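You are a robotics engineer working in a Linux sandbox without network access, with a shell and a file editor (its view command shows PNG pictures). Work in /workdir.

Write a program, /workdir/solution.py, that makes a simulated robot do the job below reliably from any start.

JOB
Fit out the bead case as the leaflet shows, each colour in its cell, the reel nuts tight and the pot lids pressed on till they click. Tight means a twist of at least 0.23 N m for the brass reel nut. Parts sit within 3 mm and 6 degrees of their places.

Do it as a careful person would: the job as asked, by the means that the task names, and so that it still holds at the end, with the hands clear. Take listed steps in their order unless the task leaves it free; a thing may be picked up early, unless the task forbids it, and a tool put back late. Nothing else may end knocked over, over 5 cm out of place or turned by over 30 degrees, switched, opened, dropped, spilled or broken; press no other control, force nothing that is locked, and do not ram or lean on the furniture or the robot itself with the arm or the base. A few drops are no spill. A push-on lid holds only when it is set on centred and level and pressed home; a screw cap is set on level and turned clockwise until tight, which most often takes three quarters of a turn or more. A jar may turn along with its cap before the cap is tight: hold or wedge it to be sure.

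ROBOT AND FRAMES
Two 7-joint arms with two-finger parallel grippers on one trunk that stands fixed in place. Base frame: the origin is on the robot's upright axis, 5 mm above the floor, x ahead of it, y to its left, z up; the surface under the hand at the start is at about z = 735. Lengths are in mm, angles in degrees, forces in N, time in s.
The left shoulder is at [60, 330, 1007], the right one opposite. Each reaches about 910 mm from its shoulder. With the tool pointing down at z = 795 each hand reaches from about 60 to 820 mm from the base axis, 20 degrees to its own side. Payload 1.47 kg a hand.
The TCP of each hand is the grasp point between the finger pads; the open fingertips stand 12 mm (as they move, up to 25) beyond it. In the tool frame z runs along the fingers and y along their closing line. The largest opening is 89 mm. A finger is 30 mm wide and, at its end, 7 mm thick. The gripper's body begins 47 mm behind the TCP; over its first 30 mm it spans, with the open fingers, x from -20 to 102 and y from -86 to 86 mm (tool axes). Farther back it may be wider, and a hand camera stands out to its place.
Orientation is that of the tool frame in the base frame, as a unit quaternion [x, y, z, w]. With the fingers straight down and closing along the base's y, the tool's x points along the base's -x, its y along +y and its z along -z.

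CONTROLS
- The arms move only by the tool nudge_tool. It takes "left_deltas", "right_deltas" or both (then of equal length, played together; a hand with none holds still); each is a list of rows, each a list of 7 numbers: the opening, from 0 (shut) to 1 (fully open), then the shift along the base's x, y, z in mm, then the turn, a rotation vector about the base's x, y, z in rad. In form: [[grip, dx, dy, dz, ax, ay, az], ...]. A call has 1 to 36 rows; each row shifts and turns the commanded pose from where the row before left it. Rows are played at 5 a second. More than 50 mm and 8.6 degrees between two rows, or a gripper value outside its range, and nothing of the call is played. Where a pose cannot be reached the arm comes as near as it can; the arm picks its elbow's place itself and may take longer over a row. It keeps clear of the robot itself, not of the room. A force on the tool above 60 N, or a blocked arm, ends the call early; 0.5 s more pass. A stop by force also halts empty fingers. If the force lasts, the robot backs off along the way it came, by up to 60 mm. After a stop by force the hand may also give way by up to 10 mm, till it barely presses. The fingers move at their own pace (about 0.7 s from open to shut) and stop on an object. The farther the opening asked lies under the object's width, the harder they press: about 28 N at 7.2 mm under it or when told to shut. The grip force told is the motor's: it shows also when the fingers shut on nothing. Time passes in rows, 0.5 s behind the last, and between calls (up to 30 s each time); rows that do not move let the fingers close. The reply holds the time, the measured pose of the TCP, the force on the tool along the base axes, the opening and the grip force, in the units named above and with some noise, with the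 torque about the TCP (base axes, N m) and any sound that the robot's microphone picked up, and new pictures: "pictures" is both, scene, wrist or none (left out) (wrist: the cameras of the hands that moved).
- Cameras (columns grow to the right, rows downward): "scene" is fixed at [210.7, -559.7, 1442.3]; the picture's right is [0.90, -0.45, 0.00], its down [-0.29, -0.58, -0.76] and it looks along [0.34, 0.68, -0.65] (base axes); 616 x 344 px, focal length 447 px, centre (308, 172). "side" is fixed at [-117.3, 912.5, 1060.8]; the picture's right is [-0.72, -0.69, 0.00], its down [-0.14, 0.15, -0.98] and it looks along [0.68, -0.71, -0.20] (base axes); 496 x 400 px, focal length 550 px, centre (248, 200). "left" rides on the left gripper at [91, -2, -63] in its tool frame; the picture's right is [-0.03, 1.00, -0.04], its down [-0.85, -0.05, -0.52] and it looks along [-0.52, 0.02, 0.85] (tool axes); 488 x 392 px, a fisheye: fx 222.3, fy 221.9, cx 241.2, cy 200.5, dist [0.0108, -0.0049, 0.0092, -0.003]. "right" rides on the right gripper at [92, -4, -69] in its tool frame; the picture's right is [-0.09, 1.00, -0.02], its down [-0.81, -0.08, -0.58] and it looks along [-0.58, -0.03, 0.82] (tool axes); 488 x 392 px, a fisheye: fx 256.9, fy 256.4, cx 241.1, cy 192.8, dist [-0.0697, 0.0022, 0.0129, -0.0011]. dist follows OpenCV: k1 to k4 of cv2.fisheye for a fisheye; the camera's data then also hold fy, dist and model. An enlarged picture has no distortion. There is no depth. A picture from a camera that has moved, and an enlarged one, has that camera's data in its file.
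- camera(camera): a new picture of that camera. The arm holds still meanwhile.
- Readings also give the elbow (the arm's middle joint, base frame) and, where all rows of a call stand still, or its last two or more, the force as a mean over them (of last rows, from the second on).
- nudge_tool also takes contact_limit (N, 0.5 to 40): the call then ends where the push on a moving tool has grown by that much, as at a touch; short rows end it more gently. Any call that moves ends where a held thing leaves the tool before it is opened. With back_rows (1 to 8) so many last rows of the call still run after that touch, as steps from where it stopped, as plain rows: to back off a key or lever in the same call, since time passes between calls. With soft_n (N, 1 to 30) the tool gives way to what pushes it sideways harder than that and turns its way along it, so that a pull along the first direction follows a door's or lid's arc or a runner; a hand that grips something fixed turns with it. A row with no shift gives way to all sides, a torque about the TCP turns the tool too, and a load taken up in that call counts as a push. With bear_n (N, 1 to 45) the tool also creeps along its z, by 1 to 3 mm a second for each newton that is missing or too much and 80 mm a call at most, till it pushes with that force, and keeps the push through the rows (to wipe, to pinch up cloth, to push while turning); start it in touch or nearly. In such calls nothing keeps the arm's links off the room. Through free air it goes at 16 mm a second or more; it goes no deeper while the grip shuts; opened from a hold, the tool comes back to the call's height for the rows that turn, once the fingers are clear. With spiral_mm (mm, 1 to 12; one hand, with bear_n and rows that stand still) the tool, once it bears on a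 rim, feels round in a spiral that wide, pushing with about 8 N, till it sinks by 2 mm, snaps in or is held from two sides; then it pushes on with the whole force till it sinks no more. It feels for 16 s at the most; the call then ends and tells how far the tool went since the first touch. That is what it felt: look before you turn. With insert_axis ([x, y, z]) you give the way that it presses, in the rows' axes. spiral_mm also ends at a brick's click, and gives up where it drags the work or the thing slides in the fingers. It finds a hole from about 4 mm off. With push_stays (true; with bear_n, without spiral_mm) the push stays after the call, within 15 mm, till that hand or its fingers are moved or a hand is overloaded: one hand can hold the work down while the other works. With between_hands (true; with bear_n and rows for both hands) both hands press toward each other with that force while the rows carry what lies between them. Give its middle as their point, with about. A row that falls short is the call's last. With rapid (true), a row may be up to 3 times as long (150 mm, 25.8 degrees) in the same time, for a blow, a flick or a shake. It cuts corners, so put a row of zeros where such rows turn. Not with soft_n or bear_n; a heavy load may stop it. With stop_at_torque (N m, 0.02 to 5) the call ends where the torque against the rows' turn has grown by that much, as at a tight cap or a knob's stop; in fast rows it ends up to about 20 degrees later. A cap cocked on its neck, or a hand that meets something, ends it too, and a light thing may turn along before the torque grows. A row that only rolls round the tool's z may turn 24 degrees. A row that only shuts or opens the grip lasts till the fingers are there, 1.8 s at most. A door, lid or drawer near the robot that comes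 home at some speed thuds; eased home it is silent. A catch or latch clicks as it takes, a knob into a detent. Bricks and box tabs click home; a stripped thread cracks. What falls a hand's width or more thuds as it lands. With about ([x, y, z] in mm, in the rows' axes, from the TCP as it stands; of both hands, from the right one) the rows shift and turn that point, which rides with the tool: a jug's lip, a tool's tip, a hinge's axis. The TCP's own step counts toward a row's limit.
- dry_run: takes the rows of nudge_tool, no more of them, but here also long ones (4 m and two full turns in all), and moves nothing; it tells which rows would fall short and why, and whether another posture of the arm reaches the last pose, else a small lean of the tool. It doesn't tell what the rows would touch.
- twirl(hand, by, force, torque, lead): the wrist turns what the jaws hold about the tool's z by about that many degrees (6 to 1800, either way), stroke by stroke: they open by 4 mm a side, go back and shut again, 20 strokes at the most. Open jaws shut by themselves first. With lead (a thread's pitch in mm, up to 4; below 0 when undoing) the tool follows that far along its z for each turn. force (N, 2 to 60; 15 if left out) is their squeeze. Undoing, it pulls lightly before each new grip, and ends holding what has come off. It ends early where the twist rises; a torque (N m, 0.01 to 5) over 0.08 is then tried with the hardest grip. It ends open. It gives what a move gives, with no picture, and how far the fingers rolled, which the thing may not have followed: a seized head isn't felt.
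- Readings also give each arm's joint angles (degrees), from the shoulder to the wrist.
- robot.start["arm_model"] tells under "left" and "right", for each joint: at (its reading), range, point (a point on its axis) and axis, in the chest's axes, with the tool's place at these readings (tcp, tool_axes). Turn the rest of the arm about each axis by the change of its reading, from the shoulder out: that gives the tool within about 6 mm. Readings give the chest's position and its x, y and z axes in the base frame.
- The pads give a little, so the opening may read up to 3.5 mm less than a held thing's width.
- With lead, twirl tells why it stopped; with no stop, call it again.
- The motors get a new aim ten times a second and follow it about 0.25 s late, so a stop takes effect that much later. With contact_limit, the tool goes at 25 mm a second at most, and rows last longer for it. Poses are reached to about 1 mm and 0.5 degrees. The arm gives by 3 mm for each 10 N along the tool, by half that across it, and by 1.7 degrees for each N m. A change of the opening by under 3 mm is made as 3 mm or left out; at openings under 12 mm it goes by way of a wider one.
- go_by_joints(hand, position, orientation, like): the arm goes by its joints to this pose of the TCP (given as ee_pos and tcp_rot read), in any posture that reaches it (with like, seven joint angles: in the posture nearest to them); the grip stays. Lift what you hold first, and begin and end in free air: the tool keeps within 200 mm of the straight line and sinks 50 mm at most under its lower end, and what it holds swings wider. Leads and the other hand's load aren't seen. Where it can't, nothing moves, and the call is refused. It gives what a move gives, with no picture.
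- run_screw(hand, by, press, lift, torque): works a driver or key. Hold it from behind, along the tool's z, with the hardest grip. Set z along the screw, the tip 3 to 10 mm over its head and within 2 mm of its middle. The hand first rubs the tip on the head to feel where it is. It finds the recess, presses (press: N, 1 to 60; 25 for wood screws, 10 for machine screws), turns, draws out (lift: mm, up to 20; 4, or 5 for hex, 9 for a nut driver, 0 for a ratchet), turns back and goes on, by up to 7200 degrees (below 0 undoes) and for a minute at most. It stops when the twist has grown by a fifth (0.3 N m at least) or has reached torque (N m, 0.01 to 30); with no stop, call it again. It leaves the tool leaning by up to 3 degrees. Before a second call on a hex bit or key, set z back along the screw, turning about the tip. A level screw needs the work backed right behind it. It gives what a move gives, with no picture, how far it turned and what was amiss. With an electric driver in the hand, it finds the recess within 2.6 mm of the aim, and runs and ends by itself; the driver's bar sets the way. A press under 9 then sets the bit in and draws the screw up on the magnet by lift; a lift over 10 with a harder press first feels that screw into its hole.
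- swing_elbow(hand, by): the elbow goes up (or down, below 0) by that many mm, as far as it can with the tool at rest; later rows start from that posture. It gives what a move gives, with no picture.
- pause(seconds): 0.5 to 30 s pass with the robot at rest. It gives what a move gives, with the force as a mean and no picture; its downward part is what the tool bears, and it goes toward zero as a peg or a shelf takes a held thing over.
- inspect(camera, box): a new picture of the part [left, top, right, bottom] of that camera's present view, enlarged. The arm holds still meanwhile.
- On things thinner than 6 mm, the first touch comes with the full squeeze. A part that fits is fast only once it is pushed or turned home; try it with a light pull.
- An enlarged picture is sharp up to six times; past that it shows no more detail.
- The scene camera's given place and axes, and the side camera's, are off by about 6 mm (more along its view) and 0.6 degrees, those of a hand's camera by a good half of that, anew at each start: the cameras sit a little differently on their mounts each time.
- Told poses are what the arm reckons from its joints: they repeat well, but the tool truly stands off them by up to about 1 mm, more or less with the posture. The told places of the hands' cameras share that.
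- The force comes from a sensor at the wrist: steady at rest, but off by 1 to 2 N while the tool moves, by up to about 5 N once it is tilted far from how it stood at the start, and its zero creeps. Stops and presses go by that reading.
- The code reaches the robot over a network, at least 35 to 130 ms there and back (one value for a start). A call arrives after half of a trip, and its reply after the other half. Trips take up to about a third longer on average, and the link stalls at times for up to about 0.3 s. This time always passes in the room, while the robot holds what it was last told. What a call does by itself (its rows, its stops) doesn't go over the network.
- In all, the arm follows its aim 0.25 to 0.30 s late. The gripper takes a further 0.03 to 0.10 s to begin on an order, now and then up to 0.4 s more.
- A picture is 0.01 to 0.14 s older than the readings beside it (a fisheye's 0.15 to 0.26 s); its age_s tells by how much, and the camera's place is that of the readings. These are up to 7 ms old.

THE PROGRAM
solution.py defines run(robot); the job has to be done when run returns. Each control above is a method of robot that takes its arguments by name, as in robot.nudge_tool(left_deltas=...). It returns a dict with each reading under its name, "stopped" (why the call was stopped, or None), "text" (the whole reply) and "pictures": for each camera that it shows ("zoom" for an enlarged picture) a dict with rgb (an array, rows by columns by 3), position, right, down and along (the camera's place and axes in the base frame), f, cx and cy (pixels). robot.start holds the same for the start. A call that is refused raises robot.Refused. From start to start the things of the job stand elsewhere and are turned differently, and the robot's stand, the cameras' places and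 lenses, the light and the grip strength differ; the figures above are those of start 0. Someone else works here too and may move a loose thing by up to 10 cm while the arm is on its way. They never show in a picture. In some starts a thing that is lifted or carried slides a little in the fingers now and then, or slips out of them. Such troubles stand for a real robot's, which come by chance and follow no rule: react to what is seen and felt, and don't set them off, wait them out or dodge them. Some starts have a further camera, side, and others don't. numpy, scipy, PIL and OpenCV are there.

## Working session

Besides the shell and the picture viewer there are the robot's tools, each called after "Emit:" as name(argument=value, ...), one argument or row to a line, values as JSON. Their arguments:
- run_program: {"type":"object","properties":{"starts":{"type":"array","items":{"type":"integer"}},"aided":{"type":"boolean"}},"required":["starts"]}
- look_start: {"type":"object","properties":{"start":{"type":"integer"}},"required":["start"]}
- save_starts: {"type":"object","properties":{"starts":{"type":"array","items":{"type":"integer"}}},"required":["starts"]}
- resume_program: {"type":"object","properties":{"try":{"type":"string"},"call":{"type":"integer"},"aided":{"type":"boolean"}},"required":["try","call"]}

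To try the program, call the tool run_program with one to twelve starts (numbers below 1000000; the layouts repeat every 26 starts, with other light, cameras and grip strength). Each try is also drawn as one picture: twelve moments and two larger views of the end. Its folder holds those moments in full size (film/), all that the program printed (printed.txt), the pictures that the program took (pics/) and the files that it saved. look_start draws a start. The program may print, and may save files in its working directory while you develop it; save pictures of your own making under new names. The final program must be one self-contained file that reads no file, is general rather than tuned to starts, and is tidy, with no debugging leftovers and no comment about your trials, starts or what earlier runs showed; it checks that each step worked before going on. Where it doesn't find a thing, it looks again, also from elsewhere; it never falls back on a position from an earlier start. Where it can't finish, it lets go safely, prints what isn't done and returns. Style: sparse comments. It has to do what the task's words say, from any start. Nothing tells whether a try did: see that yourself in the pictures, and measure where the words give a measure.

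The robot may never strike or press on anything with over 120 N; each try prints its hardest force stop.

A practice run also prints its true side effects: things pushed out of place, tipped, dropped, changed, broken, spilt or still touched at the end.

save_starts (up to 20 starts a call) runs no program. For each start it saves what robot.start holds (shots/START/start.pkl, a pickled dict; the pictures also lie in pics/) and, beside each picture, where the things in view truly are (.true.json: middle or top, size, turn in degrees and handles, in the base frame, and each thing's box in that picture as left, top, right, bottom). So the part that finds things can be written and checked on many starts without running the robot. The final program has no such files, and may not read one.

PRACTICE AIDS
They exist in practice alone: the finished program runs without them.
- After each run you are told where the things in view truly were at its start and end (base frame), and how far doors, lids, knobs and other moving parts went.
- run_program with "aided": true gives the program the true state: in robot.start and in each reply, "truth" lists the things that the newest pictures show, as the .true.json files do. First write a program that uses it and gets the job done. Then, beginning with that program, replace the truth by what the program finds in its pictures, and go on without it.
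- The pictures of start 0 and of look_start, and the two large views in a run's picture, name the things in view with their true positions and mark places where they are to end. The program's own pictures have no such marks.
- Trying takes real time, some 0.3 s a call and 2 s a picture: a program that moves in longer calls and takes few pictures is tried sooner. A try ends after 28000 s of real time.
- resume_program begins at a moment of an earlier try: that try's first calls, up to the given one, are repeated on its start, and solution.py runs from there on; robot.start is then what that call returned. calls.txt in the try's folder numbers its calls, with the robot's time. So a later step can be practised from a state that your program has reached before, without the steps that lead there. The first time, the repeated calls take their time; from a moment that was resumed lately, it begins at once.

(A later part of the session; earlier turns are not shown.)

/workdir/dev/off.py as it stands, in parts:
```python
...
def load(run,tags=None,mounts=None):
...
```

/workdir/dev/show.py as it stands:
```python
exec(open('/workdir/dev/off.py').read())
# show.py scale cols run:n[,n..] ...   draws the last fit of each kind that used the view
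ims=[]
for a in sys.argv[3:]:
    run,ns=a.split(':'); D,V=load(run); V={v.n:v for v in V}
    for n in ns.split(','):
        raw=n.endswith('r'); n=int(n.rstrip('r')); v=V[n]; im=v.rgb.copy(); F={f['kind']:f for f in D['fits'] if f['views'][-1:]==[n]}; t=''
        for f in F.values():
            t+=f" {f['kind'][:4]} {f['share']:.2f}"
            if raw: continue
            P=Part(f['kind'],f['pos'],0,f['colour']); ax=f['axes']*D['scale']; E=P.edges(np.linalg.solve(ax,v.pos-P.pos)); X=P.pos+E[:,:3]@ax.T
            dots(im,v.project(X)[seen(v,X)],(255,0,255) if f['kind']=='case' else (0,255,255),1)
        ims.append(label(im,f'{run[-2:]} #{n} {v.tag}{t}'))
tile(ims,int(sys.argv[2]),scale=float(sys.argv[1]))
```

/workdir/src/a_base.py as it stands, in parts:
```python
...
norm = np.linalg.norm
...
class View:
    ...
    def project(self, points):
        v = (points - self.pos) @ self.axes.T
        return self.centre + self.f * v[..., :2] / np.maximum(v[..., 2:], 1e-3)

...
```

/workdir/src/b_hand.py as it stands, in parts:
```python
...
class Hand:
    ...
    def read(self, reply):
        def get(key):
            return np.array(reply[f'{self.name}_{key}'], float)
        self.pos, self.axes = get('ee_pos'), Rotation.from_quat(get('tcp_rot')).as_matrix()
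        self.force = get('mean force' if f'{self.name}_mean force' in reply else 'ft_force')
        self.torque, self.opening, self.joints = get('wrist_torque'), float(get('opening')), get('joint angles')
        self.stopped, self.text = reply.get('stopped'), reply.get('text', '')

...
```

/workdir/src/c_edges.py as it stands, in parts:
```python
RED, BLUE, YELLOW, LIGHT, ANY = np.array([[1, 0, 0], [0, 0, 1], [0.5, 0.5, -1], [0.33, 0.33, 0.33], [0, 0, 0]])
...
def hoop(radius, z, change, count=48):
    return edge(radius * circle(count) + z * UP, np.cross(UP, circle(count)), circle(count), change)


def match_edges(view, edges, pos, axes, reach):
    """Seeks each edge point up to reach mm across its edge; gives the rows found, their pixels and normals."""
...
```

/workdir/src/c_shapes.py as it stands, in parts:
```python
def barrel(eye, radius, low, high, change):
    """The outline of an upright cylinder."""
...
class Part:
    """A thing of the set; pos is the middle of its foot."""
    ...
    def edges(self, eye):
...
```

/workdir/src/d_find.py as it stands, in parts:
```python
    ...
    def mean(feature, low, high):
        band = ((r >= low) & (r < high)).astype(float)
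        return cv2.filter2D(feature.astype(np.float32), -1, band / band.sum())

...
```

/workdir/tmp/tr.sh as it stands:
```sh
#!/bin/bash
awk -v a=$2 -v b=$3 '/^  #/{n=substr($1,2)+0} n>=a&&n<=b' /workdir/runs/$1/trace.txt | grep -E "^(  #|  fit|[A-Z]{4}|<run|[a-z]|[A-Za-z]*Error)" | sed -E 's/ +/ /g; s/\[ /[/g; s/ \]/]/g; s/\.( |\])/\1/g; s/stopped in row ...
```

View /workdir/tmp/a.png

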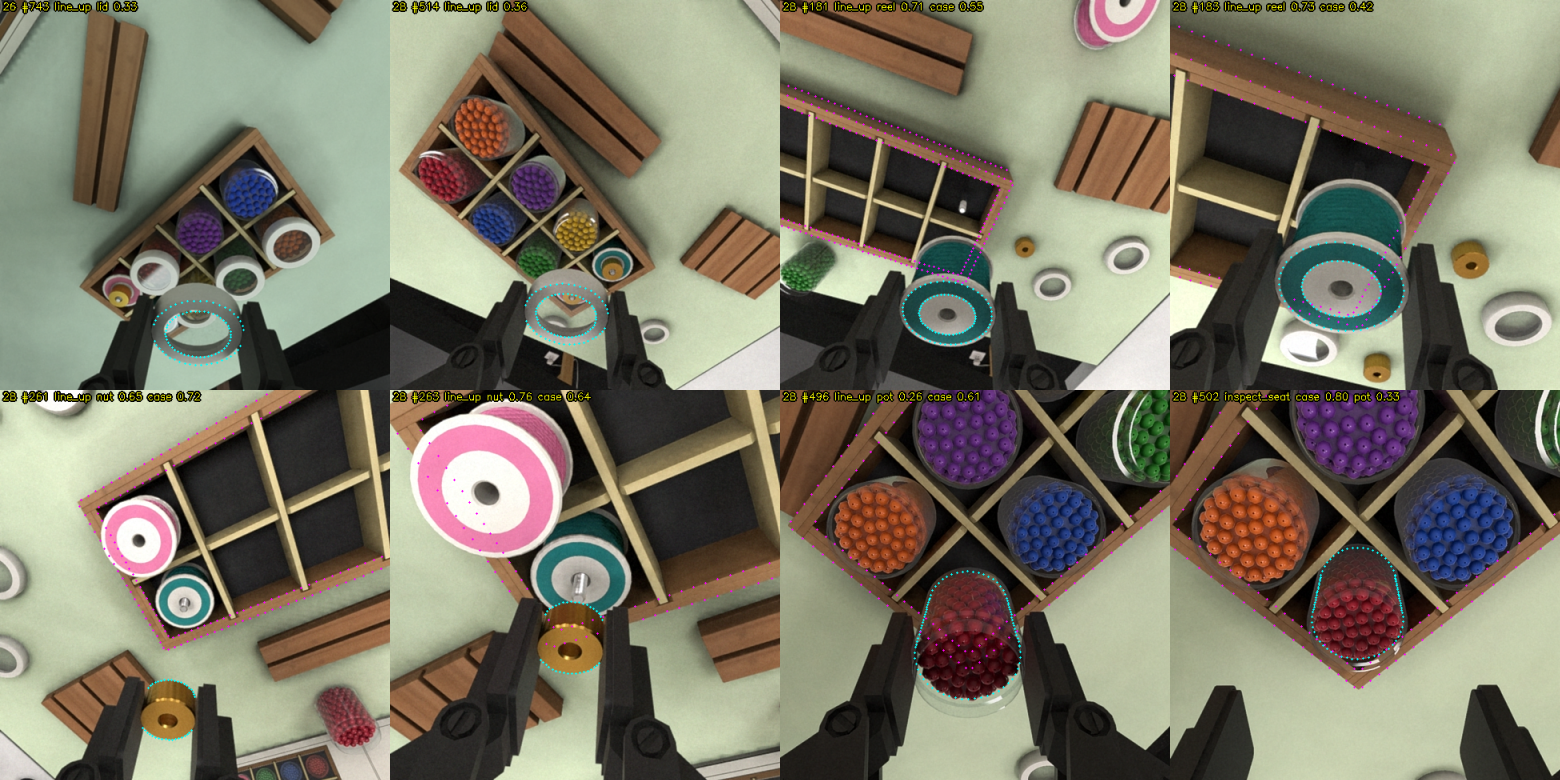

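```bash
cd /workdir; tmp/tr.sh 022_start28 0 260 | grep -E "^case|find_case" | sed 's/fit find_case<//' | cut -c1-200; python dev/show.py 1.5 2 022_start28:181,183
```

```text
case [507.87 29.54 746] -80.83894900913805 1.0569436475338143 [array([0.39, -0.87, -5.75, -0.13, 0.05, 0.11]), array([0.79, 3.07, -0.33, -0.22, 0.18, -0.22])]
 line_up case [85] share 0.81 d [-0.22 0.22 -0.22] [0 0 -0.01] at [508.05 29.79 745.78] ERR [0.05 -0.21 -1.22]
 line_up case [85, 87] share 0.82 d [0.05 -0.19 -0.17] [0 0 -0.01] at [507.87 29.72 745.61] ERR [-0.13 -0.28 -1.39]
 line_up case [107] share 0.87 d [0.05 -0.02 0.28] [0 0 0.02] at [507.86 29.67 745.89] ERR [-0.14 -0.33 -1.11]
 line_up case [107, 109] share 0.86 d [0.11 0.08 -0.04] [0 0 0] at [507.95 29.57 745.85] ERR [-0.05 -0.43 -1.15]
 inspect_seat case [115] share 0.81 d [-0.18 0.35 -0.31] [0 0 -0.11] at [508.27 29.79 745.54] ERR [0.27 -0.21 -1.46]
 line_up case [127] share 0.92 d [0.27 -0.22 0.92] [0 0 0.03] at [508.1 29.5 746.45] ERR [0.1 -0.5 -0.55]
 line_up case [127, 129] share 0.74 d [-0.27 0.19 0.36] [0 0 0.02] at [508.24 29.8 746.81] ERR [0.24 -0.2 -0.19]
 inspect_seat case [135] share 0.75 d [-0.23 -0.26 0.38] [0 0 -0.01] at [507.95 29.99 747.2] ERR [-0.05 -0.01 0.2]
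 line_up case [145] share 0.90 d [0.54 0.01 -0.73] [0 0 0.04] at [508.05 29.46 746.46] ERR [0.05 -0.54 -0.54]
 line_up case [145, 147] share 0.81 d [0.01 -0.01 0.07] [0 0 0] at [508.04 29.45 746.53] ERR [0.04 -0.55 -0.47]
 inspect_seat case [153] share 0.80 d [0.47 -0.34 0.13] [0 0 -0.03] at [507.78 28.93 746.66] ERR [-0.22 -1.07 -0.34]
 line_up case [163] share 0.94 d [-0.5 -0.38 -0.44] [0 0 0] at [507.33 29.37 746.22] ERR [-0.67 -0.63 -0.78]
 line_up case [163, 165] share 0.79 d [0.03 0.2 0.05] [0 0 -0.01] at [507.53 29.36 746.27] ERR [-0.47 -0.64 -0.73]
 inspect_seat case [171] share 0.82 d [0.37 -0.12 0.2] [0 0 -0.19] at [507.48 28.97 746.47] ERR [0.48 -1.03 -0.53]
 line_up case [181] share 0.55 d [-0.22 -0.02 -0.21] [0 0 -0.05] at [507.42 29.19 746.27] ERR [0.42 -0.81 -0.73]
 line_up case [181, 183] share 0.42 d [0.02 -0.18 -0.03] [0 0 -0.06] at [507.25 29.14 746.24] ERR [0.25 -0.86 -0.76]
 line_up case [203] share 0.59 d [0.07 -0.2 0] [0 0 0.07] at [507.06 29.04 746.23] ERR [0.06 -0.96 -0.77]
 line_up case [203, 205] share 0.51 d [-0.11 0.08 0.08] [0 0 0.08] at [507.12 29.17 746.31] ERR [0.12 -0.83 -0.69]
 inspect_seat case [211] share 0.72 d [0.04 0.15 0.05] [0 0 -0.07] at [507.28 29.15 746.36] ERR [0.28 -0.85 -0.64]
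 line_up case [221] share 0.68 d [0.64 0.4 0] [0 0 -0.02] at [507.77 28.58 746.37] ERR [0.77 -1.42 -0.63]
 line_up case [221, 223] share 0.58 d [-0.42 -0.19 0.04] [0 0 0.01] at [507.52 28.97 746.41] ERR [0.52 -1.03 -0.59]
 line_up case [243] share 0.69 d [0.37 -0.08 -0.49] [0 0 -0.03] at [507.5 28.59 745.92] ERR [0.5 -1.41 -1.08]
 line_up case [243, 245] share 0.67 d [-0.29 -0.03 0.06] [0 0 0.08] at [507.42 28.87 745.98] ERR [0.42 -1.13 -1.02]
 inspect_seat case [251] share 0.62 d [-0.13 0.23 0.31] [0 0 0.19] at [507.63 29.04 746.29] ERR [0.63 -0.96 -0.71]
 line_up case [261] share 0.72 d [0.44 -0.1 0.2] [0 0 -0.02] at [507.6 28.59 746.49] ERR [0.6 -1.4 -0.51]
```

View /workdir/tmp/a.png

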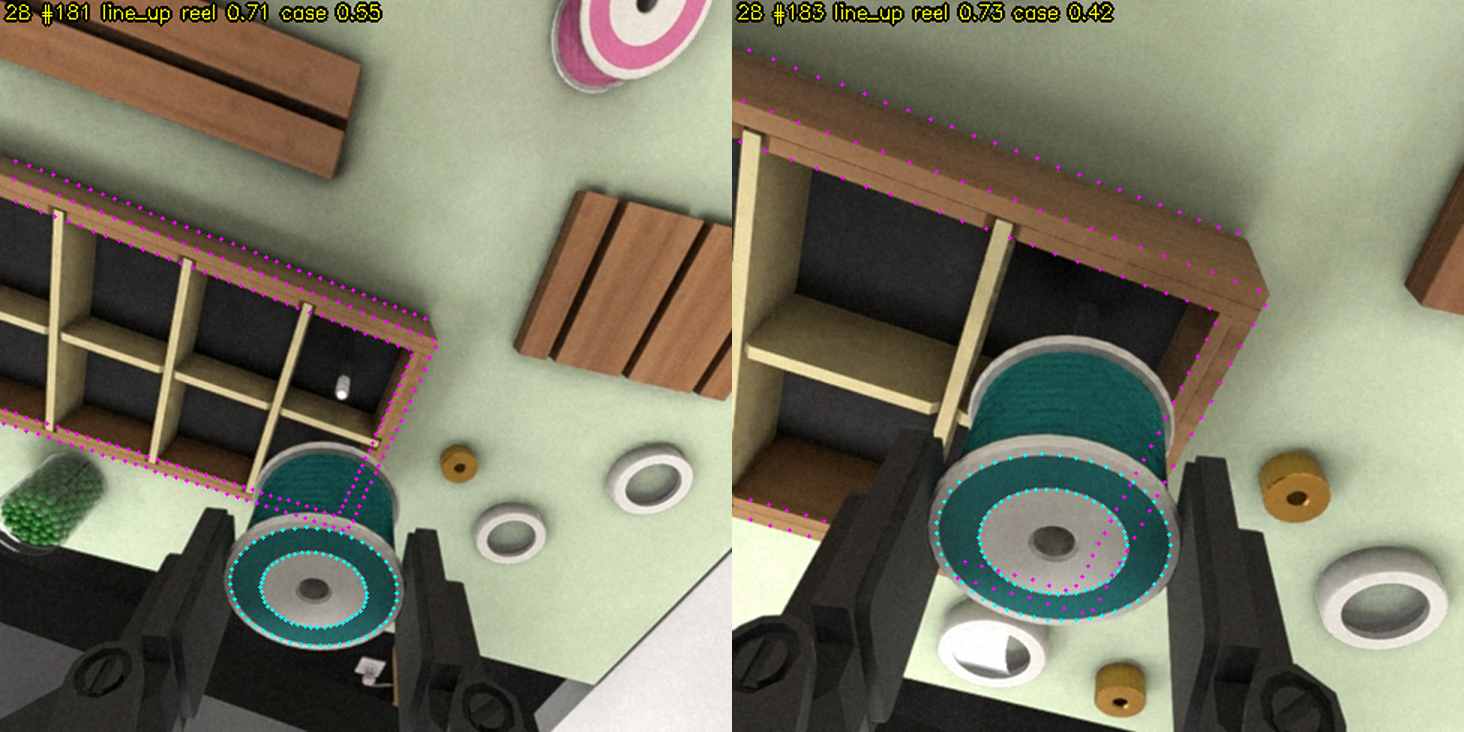

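```bash
cd /workdir; cat > dev/stat.py <<'E'
import sys,re,glob,numpy as np
np.set_printoptions(precision=2,suppress=True,linewidth=200)
S={}
for pat in sys.argv[1:]:
  for f in glob.glob(f'/workdir/runs/{pat}*/trace.txt'):
    for l in open(f):
        m=re.match(r'  fit (\w+)\S* (.*?) \[([\d, ]+)\] share (\S+) d \[(.*?)\] \[(.*?)\] at \[.*?\](?: ERR \[(.*?)\])?',l)
        if m:
            k=(m[2],m[1],m[3].count(',')+1); S.setdefault(k,[]).append([float(m[4]),*map(float,m[5].split()),*(map(float,m[7].split()) if m[7] else [np.nan]*3)])
for k in sorted(S):
    a=np.array(S[k]); print(f'{k[0][:5]:5} {k[1][:9]:9} {k[2]} n{len(a):<3} sh {a[:,0].min():.2f}/{np.median(a[:,0]):.2f}','d',a[:,1:4].mean(0),a[:,1:4].std(0),*(['E',np.nanmean(a[:,6]).round(2),np.nanstd(a[:,4:],0)] if np.isfinite(a[:,4]).any() else []))
E
python dev/stat.py 022 | sed -E 's/ +/ /g'; tmp/tr.sh 022_start28 172 210 150 | grep -E "reel|feel \["
```

```text
case find_case 1 n77 sh 0.13/0.74 d [-0.07 0.02 -0.01] [0.9 0.46 0.33] E -0.65 [0.56 0.57 0.44]
case find_case 2 n39 sh 0.42/0.67 d [-0.03 -0.05 0.03] [0.2 0.17 0.16] E -0.6 [0.54 0.55 0.44]
case find_case 3 n1 sh 0.76/0.76 d [0.33 0.66 0.38] [0. 0. 0.] E -0.11 [0. 0. 0.]
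case line_up 1 n39 sh 0.47/0.67 d [-0.08 -0.12 0.09] [0.3 0.28 0.28] E -0.53 [0.59 0.5 0.49]
lid inspect_s 1 n8 sh 0.70/0.76 d [-0.72 -0.23 -0.14] [0.36 0.74 0.08] E 0.15 [0.38 0.19 0.48]
lid pick 1 n12 sh 0.60/0.88 d [ 0.11 0.14 -0.2 ] [0.35 0.28 0.25] E -0.51 [0.73 0.4 0.38]
lid pick 2 n6 sh 0.72/0.82 d [-0.24 0.13 -0.49] [0.18 0.14 0.39] E -0.79 [0.45 0.32 0.18]
lid see_load 1 n12 sh 0.32/0.38 d [-0.06 0.25 -0. ] [0.43 0.3 0.01] E -1.1 [0.51 0.55 0.52]
long inspect_s 1 n3 sh 0.76/0.83 d [-0.02 -0.01 -0.29] [0.08 0.04 0.29] E -1.18 [0.72 1.05 0.43]
long pick 1 n10 sh 0.66/0.78 d [-0.05 -0.1 0.19] [0.26 0.31 0.25] E -0.59 [0.4 0.51 0.48]
long pick 2 n5 sh 0.78/0.78 d [ 0.01 -0.05 0.25] [0.05 0.07 0.08] E -0.53 [0.4 0.48 0.39]
long see_load 1 n12 sh 0.61/0.76 d [-0. 0.04 0. ] [0. 0.26 0. ] E -0.34 [0.56 0.58 0.58]
nut inspect_s 1 n4 sh 0.52/0.62 d [-0.04 0.02 -0.91] [0.05 0.03 0.12]
nut pick 1 n10 sh 0.64/0.69 d [-0.27 0.09 -0.55] [0.59 0.61 0.59]
nut pick 2 n5 sh 0.56/0.69 d [-0.33 0.07 -0.53] [0.28 0.19 0.39]
nut see_load 1 n9 sh 0.38/0.53 d [-0.23 0.36 -0.01] [0.36 0.48 0. ]
pot inspect_s 1 n12 sh 0.20/0.28 d [-0.12 0.07 0. ] [0.62 0.57 0. ] E -0.8 [0.64 0.77 0.31]
pot pick 1 n25 sh 0.00/0.26 d [ 0.49 0.2 -0.04] [0.86 0.57 0.28] E -0.21 [0.48 0.87 0.28]
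pot pick 2 n12 sh 0.18/0.28 d [0.11 0.02 0.26] [0.18 0.23 0.25] E 0.08 [0.37 1.03 0.25]
pot see_load 1 n24 sh 0.19/0.27 d [-0.29 0.14 -0. ] [0.45 0.32 0.01] E -0.14 [0.49 0.89 0.4 ]
reel inspect_s 1 n4 sh 0.20/0.52 d [ 0.23 0.07 -1.01] [0.42 0.38 0.85] E -9.34 [ 0.82 0.73 13.28]
reel pick 1 n12 sh 0.43/0.58 d [-0.46 -0.1 -0.95] [1.35 0.59 0.94] E -0.86 [1. 1.15 0.97]
reel pick 2 n6 sh 0.44/0.48 d [-0.53 -0.11 -0.76] [0.19 0.3 0.23] E -0.68 [0.57 0.96 0.26]
reel see_load 1 n14 sh 0.44/0.65 d [-0.14 0.05 -0.01] [0.25 0.26 0.01] E -1.23 [0.91 1.1 0.51]
short inspect_s 1 n6 sh 0.81/0.93 d [ 0.01 0.07 -0.11] [0.21 0.07 0.2 ] E -0.22 [0.3 0.47 0.32]
short pick 1 n18 sh 0.56/0.81 d [-0.05 0.19 0.22] [0.74 0.47 0.4 ] E -0.15 [0.65 0.44 0.35]
short pick 2 n9 sh 0.60/0.84 d [ 0.06 -0.02 0.32] [0.06 0.04 0.4 ] E -0.05 [0.62 0.44 0.31]
short see_load 1 n18 sh 0.48/0.71 d [0.33 0.04 0. ] [0.53 0.25 0. ] E -0.03 [1.15 0.62 0.54]
 fit pick reel [173] share 0.50 d [-0.78 -0.12 -0.01] [0 0 0] at [415.84 240.06 745.83] ERR [-0.16 -0.94 -0.17]
 fit pick reel [175] share 0.67 d [-1.39 -1.39 -1.58] [0 0 0] at [414.45 238.67 744.25] ERR [-1.55 -2.33 -1.75]
 fit pick reel [173, 175] share 0.48 d [-0.54 -0.57 -0.69] [0 0 0] at [415.3 239.48 745.15] ERR [-0.7 -1.52 -0.85]
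 fit see_load<line_up reel [181] share 0.71 d [-0.54 0.12 0] [0 0 0] at [551.12 -55.04 891.64] ERR [-1.86 -1.11 -1.36]
 fit see_load<line_up reel [183] share 0.73 d [-0.06 0.16 -0.02] [0 0 0] at [550.8 -54.52 811.53] ERR [-2.18 -0.58 -1.47]
 #185 t346 R feel [551.2 -54.4 849] [24 0] F [0 0.3 1.1] T -0.01 o 46.3 TOUCH6
TROUBLE the reel does not go in
 fit see_load<set_down reel [188] share 0.67 d [-0.18 -0.32 -0.02] [0 0 0] at [559.94 -490.66 855.9] ERR [-2.17 0.33 -1.1]
STEP reel in back cell 4 193
 fit pick reel [195] share 0.50 d [2.51 -0.15 -0.03] [0 0 0] at [562.14 -490.44 746.22] ERR [0.11 -0.49 0.22]
 fit pick reel [197] share 0.70 d [-1.87 -0.04 -1.51] [0 0 0] at [560.33 -489.98 744.7] ERR [-1.7 -0.03 -1.3]
 fit pick reel [195, 197] share 0.44 d [-0.87 0.01 -0.6] [0 0 0] at [561.31 -490.2 745.61] ERR [-0.73 -0.25 -0.39]
 fit see_load<line_up reel [203] share 0.68 d [-0.23 -0.03 -0.01] [0 0 0] at [550.12 -54.75 890.8] ERR [-0.94 -0.73 -1.2]
 fit see_load<line_up reel [205] share 0.58 d [0.22 0.12 0] [0 0 0] at [549.93 -55.29 811.21] ERR [-1.04 -1.19 -0.79]
 #207 t385 R feel [550.7 -54.9 812.6] [23.7 -0.3] F [0.3 0.6 -0.2] T -0.01 o 46.3
 fit inspect_seat reel [211] share 0.57 d [0.41 -0.53 -2.01] [0 0 0] at [550.27 -55.54 751.76] ERR [-1.73 -0.54 -2.24]
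STEP reel in front cell 4 211
```

```bash
cd /workdir; for r in 26 28; do tmp/tr.sh 022_start$r 200 400 175 | grep -E "start_nut|tighten|torque|STEP nut|nut \[.*" | grep -v "fit pick"; done; tmp/tr.sh 022_start26 244 262 120
```

```text
STEP nut in back cell 4 231
 fit see_load<line_up nut [241] share 0.52 d [-0.01 0.9 -0.01] [0 0 0] at [479.93 187.27 884.93]
 fit see_load<line_up nut [243] share 0.51 d [-0.29 -0.22 -0.01] [0 0 0] at [479.63 186.17 804.12]
 #245 t442 L go<start_nut [480.6 187.8 819.8] [111.3 -0.1] F [0 0 -0.1] T 0.01 o 22.3
 #246 t444 L feel<start_nut [480.2 187.7 815.5] [111.3 -0.1] F [-0.1 -0.4 -0.4] T 0.0 o 22.3 TOUCH7
 #247 t445 L start_nut [480.2 187.6 818.9] [111.2 -0.1] F [0.3 0 -0.2] T 0.0 o 22.3
 #248 t446 L go<start_nut [481.2 188.5 819.7] [111.3 -0.1] F [0.2 0 -0.2] T 0.0 o 22.3
 #249 t448 L feel<start_nut [481.2 188.8 816.4] [111.3 -0.1] F [0 0.1 0.4] T 0.0 o 22.3 TOUCH6
 #250 t449 L start_nut [480.9 188.8 819.7] [111.2 -0.1] F [0.1 -0.1 -0.4] T 0.01 o 22.3
 #251 t450 L go<start_nut [480.2 188.1 819.6] [111.3 -0.1] F [0 0.1 -0.3] T 0.0 o 22.3
 #252 t452 L feel<start_nut [480.2 188 816.1] [111.3 -0.1] F [-0.2 -0.5 0.5] T 0.0 o 22.3 TOUCH6
 #253 t453 L start_nut [480.2 188.3 819.5] [111.2 -0.1] F [-0.2 0 -0.3] T 0.0 o 22.3
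 #254 t454 L go<start_nut [479.5 189.1 819.4] [111.3 -0.1] F [0.1 0.1 -0.2] T 0.0 o 22.3
 #255 t456 L feel<start_nut [479.7 189.2 816.4] [111.3 -0.1] F [0.1 0.1 0.5] T 0.0 o 22.3 TOUCH5
 #256 t456 L start_nut [479.7 189.5 819.7] [111.2 -0.2] F [0 -0.2 -0.1] T 0.0 o 22.3
 #257 t458 L go<start_nut [478.2 188.2 819.6] [111.3 -0.1] F [0 -0.1 0] T 0.0 o 22.3
 #258 t459 L feel<start_nut [478.7 188.2 816.2] [111.3 -0.1] F [0.2 -0.2 0.4] T 0.0 o 22.3 TOUCH5
 #259 t460 L start_nut [478.5 188.4 819.8] [111.3 -0.2] F [0.1 0 -0.4] T 0.01 o 22.3
 #260 t461 L go<start_nut [479.4 187.4 819.5] [111.3 -0.1] F [0.1 -0.1 -0.2] T 0.0 o 22.3
 #261 t464 L feel<start_nut [479.4 186.9 809.6] [111.2 -0.1] F [-0.8 0 0.4] T 0.0 o 22.3 TOUCH11
 #326 t578 L roll<screw [477 187.6 801.7] [-9.8 -0.1] F [-0.3 -0.5 0.5] T -0.07 o 21.7 stopped in row 18 (left hand): the torque grew by the amount asked
 #327 t579 L roll<tighten<screw [477.1 187.7 801.7] [-15.2 0] F [0.1 -0.9 0.2] T 0.22 o 22.0
 #328 t580 L roll<tighten<screw [477.1 187.8 801.7] [-21.6 0] F [-0.3 -0.2 0.3] T 0.14 o 22.3
 #329 t581 L roll<tighten<screw [477.1 187.8 801.6] [-27.5 0] F [-0.2 -0.1 0.5] T 0.07 o 22.3
 #330 t582 L tighten<screw [477.1 187.8 801.6] [-27.7 0] F [0.1 -0.2 0.4] T -0.03 o 22.3
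 fit inspect_seat nut [334] share 0.52 d [-0.04 -0.01 -0.84] [0 0 0] at [478.3 188.15 773.65]
STEP nut in front cell 4 334
 fit see_load<set_down nut [344] share 0.47 d [0.37 1.06 -0.02] [0 0 0] at [550.15 320.99 844.46]
 fit see_load<line_up nut [359] share 0.53 d [-0.24 0.94 -0.01] [0 0 0] at [534.15 191.61 883.18]
 fit see_load<line_up nut [361] share 0.53 d [0.06 -0.13 -0.01] [0 0 0] at [534.45 191.72 803.56]
 #363 t637 L go<start_nut [534.4 192.3 818.7] [113.7 -0.1] F [-0.2 -0.2 0] T 0.0 o 22.3
 #364 t638 L feel<start_nut [534.2 192.4 815.5] [113.7 -0.1] F [0.2 -0.4 0.4] T 0.01 o 22.3 TOUCH5
 #365 t639 L start_nut [534.2 192.6 818] [113.7 -0.1] F [0 -0.1 -0.2] T 0.01 o 22.3
 #366 t640 L go<start_nut [534.9 192 819.3] [113.7 -0.1] F [0 -0.1 -0.3] T 0.0 o 22.3
 #367 t642 L feel<start_nut [535.6 191.2 815.4] [113.7 -0.1] F [-0.2 -0.2 0.7] T 0.01 o 22.3 TOUCH6
 #368 t643 L start_nut [535.8 191.4 818.7] [113.7 -0.1] F [0.2 -0.1 -0.1] T 0.0 o 22.3
 #369 t644 L go<start_nut [534.9 193.7 818.5] [113.7 -0.1] F [0.3 -0.3 -0.2] T 0.0 o 22.3
 #370 t646 L feel<start_nut [535 193.1 815.3] [113.7 -0.1] F [0.1 -0.4 0.5] T 0.0 o 22.3 TOUCH6
 #371 t647 L start_nut [534.9 193.5 818.5] [113.7 -0.1] F [0 -0.1 0.2] T 0.0 o 22.3
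 #372 t648 L go<start_nut [534.1 193.1 819] [113.7 -0.1] F [0.3 -0.2 0.2] T 0.01 o 22.3
 #373 t650 L feel<start_nut [534.1 193.1 815.5] [113.7 -0.1] F [-0.1 -0.3 0.6] T 0.0 o 22.3 TOUCH6
 #374 t651 L start_nut [533.7 193 818.3] [113.7 -0.1] F [0.2 -0.2 -0.1] T 0.0 o 22.3
 #375 t652 L go<start_nut [532.9 192.1 818.2] [113.7 -0.1] F [0.2 -0.3 -0.2] T 0.0 o 22.3
 #376 t654 L feel<start_nut [533.2 191.8 815.2] [113.7 -0.1] F [0.5 -0.5 0.4] T 0.0 o 22.3 TOUCH6
 #377 t655 L start_nut [532.8 191.9 818.2] [113.7 -0.1] F [0.1 -0.4 0] T 0.0 o 22.3
 #378 t656 L go<start_nut [533.8 191.3 819.2] [113.7 -0.1] F [0 -0.3 -0.3] T 0.0 o 22.3
 #379 t659 L feel<start_nut [533.6 191.8 808.6] [113.7 -0.2] F [1 -0.2 -2.2] T 0.02 o 22.3 TOUCH12
STEP nut in back cell 4 251
 fit see_load<line_up nut [261] share 0.65 d [-0.83 0.49 -0.01] [0 0 0] at [552.74 -55.81 899.46]
 fit see_load<line_up nut [263] share 0.76 d [-0.28 -0.13 -0.02] [0 0 0] at [551.2 -55.53 819.94]
 #265 t477 R go<start_nut [550.3 -54.1 834.7] [159.4 0.1] F [0 0.4 0.1] T 0.0 o 23.2
 #266 t480 R feel<start_nut [550.3 -55 828.7] [159.4 0.1] F [0.3 0 0.2] T 0.0 o 23.2 TOUCH8
 #317 t570 R roll<screw [549.6 -57.2 822.3] [-101.3 0.1] F [-0.3 0.2 1.5] T -0.02 o 23.2 stopped in row 13 (right hand): the torque grew by the amount asked
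 #318 t570 R roll<tighten<screw [550.1 -56.2 822.2] [-106.8 0.3] F [0.6 1.8 0.9] T 0.15 o 23.2
 #319 t572 R roll<tighten<screw [550.3 -56.7 822.1] [-113.1 0.3] F [0.1 0.2 1.2] T 0.1 o 23.2
 #320 t572 R roll<tighten<screw [550.3 -56.5 822.1] [-119 0.3] F [0.4 1.1 0.8] T 0.1 o 23.2
 #321 t574 R tighten<screw [550.5 -56.4 822.8] [-119.1 0.4] F [-1.2 0.6 0.6] T 0.14 o 23.2
 fit inspect_seat nut [325] share 0.64 d [-0.07 0 -0.82] [0 0 0] at [551.14 -56.46 788.28]
STEP nut in front cell 4 325
 fit see_load<line_up nut [335] share 0.53 d [-0.09 0.26 -0.01] [0 0 0] at [491.82 -51.34 899.75]
 fit see_load<line_up nut [337] share 0.38 d [-0.77 0.04 -0.01] [0 0 0] at [492.75 -50.91 820.25]
 #339 t605 R go<start_nut [490.6 -49.6 834.4] [162.8 -0.1] F [0.1 0.6 0.5] T 0.0 o 23.2
 #340 t608 R feel<start_nut [490.7 -50 823.1] [162.8 -0.1] F [-0.5 0.9 1.1] T 0.0 o 23.2 TOUCH13
 #384 t683 R roll<screw [490.6 -49.9 818.6] [-89.4 -0.1] F [0.3 -0.1 1.2] T -0.15 o 22.8 stopped in row 13 (right hand): the torque grew by the amount asked
 #385 t684 R roll<tighten<screw [489.8 -48.3 818.5] [-94.5 0] F [-2 -0.3 1.9] T 0.18 o 23.2
 #386 t685 R roll<tighten<screw [490.1 -48.8 818.5] [-100.7 0] F [-2.8 0.4 1.3] T 0.09 o 23.7
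 #387 t686 R roll<tighten<screw [490 -49.3 818.5] [-106.8 -0.3] F [-0.4 0.3 1] T 0.13 o 23.7
 #388 t686 R tighten<screw [490.3 -49.2 818.5] [-106.8 -0.2] F [-1.8 -0.8 1.1] T 0.08 o 23.7
 fit inspect_seat nut [392] share 0.69 d [-0.1 0.03 -0.87] [0 0 0] at [491.01 -47.89 788.21]
 #244 t440 L go<line_up [479.9 187.8 829.1] [111.3 -0.1] F [0.2 -0.1 -0.3] T 0.0 o 22.3
 #245 t442 L go<start_nut [480.6 187.8 819.8] [111.3 -0.1] F [0 0 -0.1] T 0.01 o 22.3
 #246 t444 L feel<start_nut [480.2 187.7 815.5] [111.3 -0.1] F [-0.1 -0.4 -0.4] T 0.0 o 22.3 TOUCH7
 #247 t445 L start_nut [480.2 187.6 818.9] [111.2 -0.1] F [0.3 0 -0.2] T 0.0 o 22.3
 #248 t446 L go<start_nut [481.2 188.5 819.7] [111.3 -0.1] F [0.2 0 -0.2] T 0.0 o 22.3
 #249 t448 L feel<start_nut [481.2 188.8 816.4] [111.3 -0.1] F [0 0.1 0.4] T 0.0 o 22.3 TOUCH6
 #250 t449 L start_nut [480.9 188.8 819.7] [111.2 -0.1] F [0.1 -0.1 -0.4] T 0.01 o 22.3
 #251 t450 L go<start_nut [480.2 188.1 819.6] [111.3 -0.1] F [0 0.1 -0.3] T 0.0 o 22.3
 #252 t452 L feel<start_nut [480.2 188 816.1] [111.3 -0.1] F [-0.2 -0.5 0.5] T 0.0 o 22.3 TOUCH6
 #253 t453 L start_nut [480.2 188.3 819.5] [111.2 -0.1] F [-0.2 0 -0.3] T 0.0 o 22.3
 #254 t454 L go<start_nut [479.5 189.1 819.4] [111.3 -0.1] F [0.1 0.1 -0.2] T 0.0 o 22.3
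 #255 t456 L feel<start_nut [479.7 189.2 816.4] [111.3 -0.1] F [0.1 0.1 0.5] T 0.0 o 22.3 TOUCH5
 #256 t456 L start_nut [479.7 189.5 819.7] [111.2 -0.2] F [0 -0.2 -0.1] T 0.0 o 22.3
 #257 t458 L go<start_nut [478.2 188.2 819.6] [111.3 -0.1] F [0 -0.1 0] T 0.0 o 22.3
 #258 t459 L feel<start_nut [478.7 188.2 816.2] [111.3 -0.1] F [0.2 -0.2 0.4] T 0.0 o 22.3 TOUCH5
 #259 t460 L start_nut [478.5 188.4 819.8] [111.3 -0.2] F [0.1 0 -0.4] T 0.01 o 22.3
 #260 t461 L go<start_nut [479.4 187.4 819.5] [111.3 -0.1] F [0.1 -0.1 -0.2] T 0.0 o 22.3
 #261 t464 L feel<start_nut [479.4 186.9 809.6] [111.2 -0.1] F [-0.8 0 0.4] T 0.0 o 22.3 TOUCH11
 #262 t465 L screw [479.4 186.9 809.6] [111.2 -0.2] F [1.1 -1.6 2] T 0.01 o 22.3
```

```bash
cd /workdir; cat > dev/dims.py <<'E'
exec(open('/workdir/dev/off.py').read())
from scipy.optimize import least_squares
def groups(kind,eye,P):
    # list of (edges at nominal, dE/dparam builder)
    if kind=='reel': return lambda q:np.vstack([hoop(q[0],q[2],-LIGHT),hoop(q[1],q[2],LIGHT)]),[12.7,20,33.3]
    if kind=='lid': return lambda q:np.vstack([hoop(q[0],q[2],LIGHT),hoop(q[1],q[2],-LIGHT)]),[16,22.3,10.8]
    r,lo,hi={'nut':(11,0,11.5),'pot':(20,3,43)}[kind]; E=P.edges(eye) if kind=='pot' else barrel(eye,r,lo,hi,-YELLOW); hi0=E[:,2].max(); lo0=E[:,2].min(); r0=norm(E[0,:2])
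    def f(q):
        F=E.copy(); F[:,:2]*=q[0]/r0; F[:,2]=q[1]+(E[:,2]-lo0)/(hi0-lo0)*(q[2]-q[1]); return F
    return f,[r0,lo0,hi0]
for run in sys.argv[1:]:
    D,V=load(run); V={v.n:v for v in V}; k=D['scale']; z0=[f for f in D['fits'] if f['who'].startswith('pick')][0]['case'][0][2]
    print(run[-2:],end=' ')
    for kind in ('reel','nut','lid','pot'):
        F=[f for f in D['fits'] if f['kind']==kind and f['who'].startswith('pick') and len(f['views'])==2]
        if not F: continue
        x=np.r_[groups(kind,np.array([90,0,100.]),Part(kind,[0,0,0],0,[1,0,0]))[1],np.zeros(2*len(F))]
        for it in range(3):
            M=[]
            for i,f in enumerate(F):
                p=np.r_[f['pos'][:2],z0]
                for n in f['views']:
                    v=V[n]; g,_=groups(kind,(v.pos-p)/k,Part(kind,p,0,f['colour'])); ok,px,nr,_=match_edges(v,g(x[:3]),p+np.r_[x[3+2*i:5+2*i],0],np.eye(3)*k,1.5)
                    M.append((i,p,v,g,ok,px,nr*norm(v.pos-p)/v.f))
            res=lambda x:np.concatenate([((v.project(p+np.r_[x[3+2*i:5+2*i],0]+k*g(x[:3])[:,:3])-px)*nr).sum(1)[ok] for i,p,v,g,ok,px,nr in M])
            x=least_squares(res,x,loss='cauchy',f_scale=.5 if kind=='pot' else .15).x
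        print(kind,len(F),x[:3],round(np.median(abs(res(x))),2),end=' | ')
    print()
E
python dev/dims.py 022_start26 022_start28; python dev/show.py .75 4 022_start26:233r,235r,243r,334r 022_start28:175r,255r,398r,508r
```

```text
26 reel 2 [12.72 19.5  33.36] 0.06 | nut 3 [11.01  0.29 11.04] 0.09 | lid 5 [16.15 22.15 10.18] 0.07 | pot 6 [20.23  5.17 42.46] 0.21 | 
28 reel 4 [12.75 19.55 33.84] 0.09 | nut 2 [10.98  1.58 12.16] 0.11 | lid 1 [16.12 22.13 11.1 ] 0.04 | pot 6 [20.16  5.79 42.76] 0.24 | 
```

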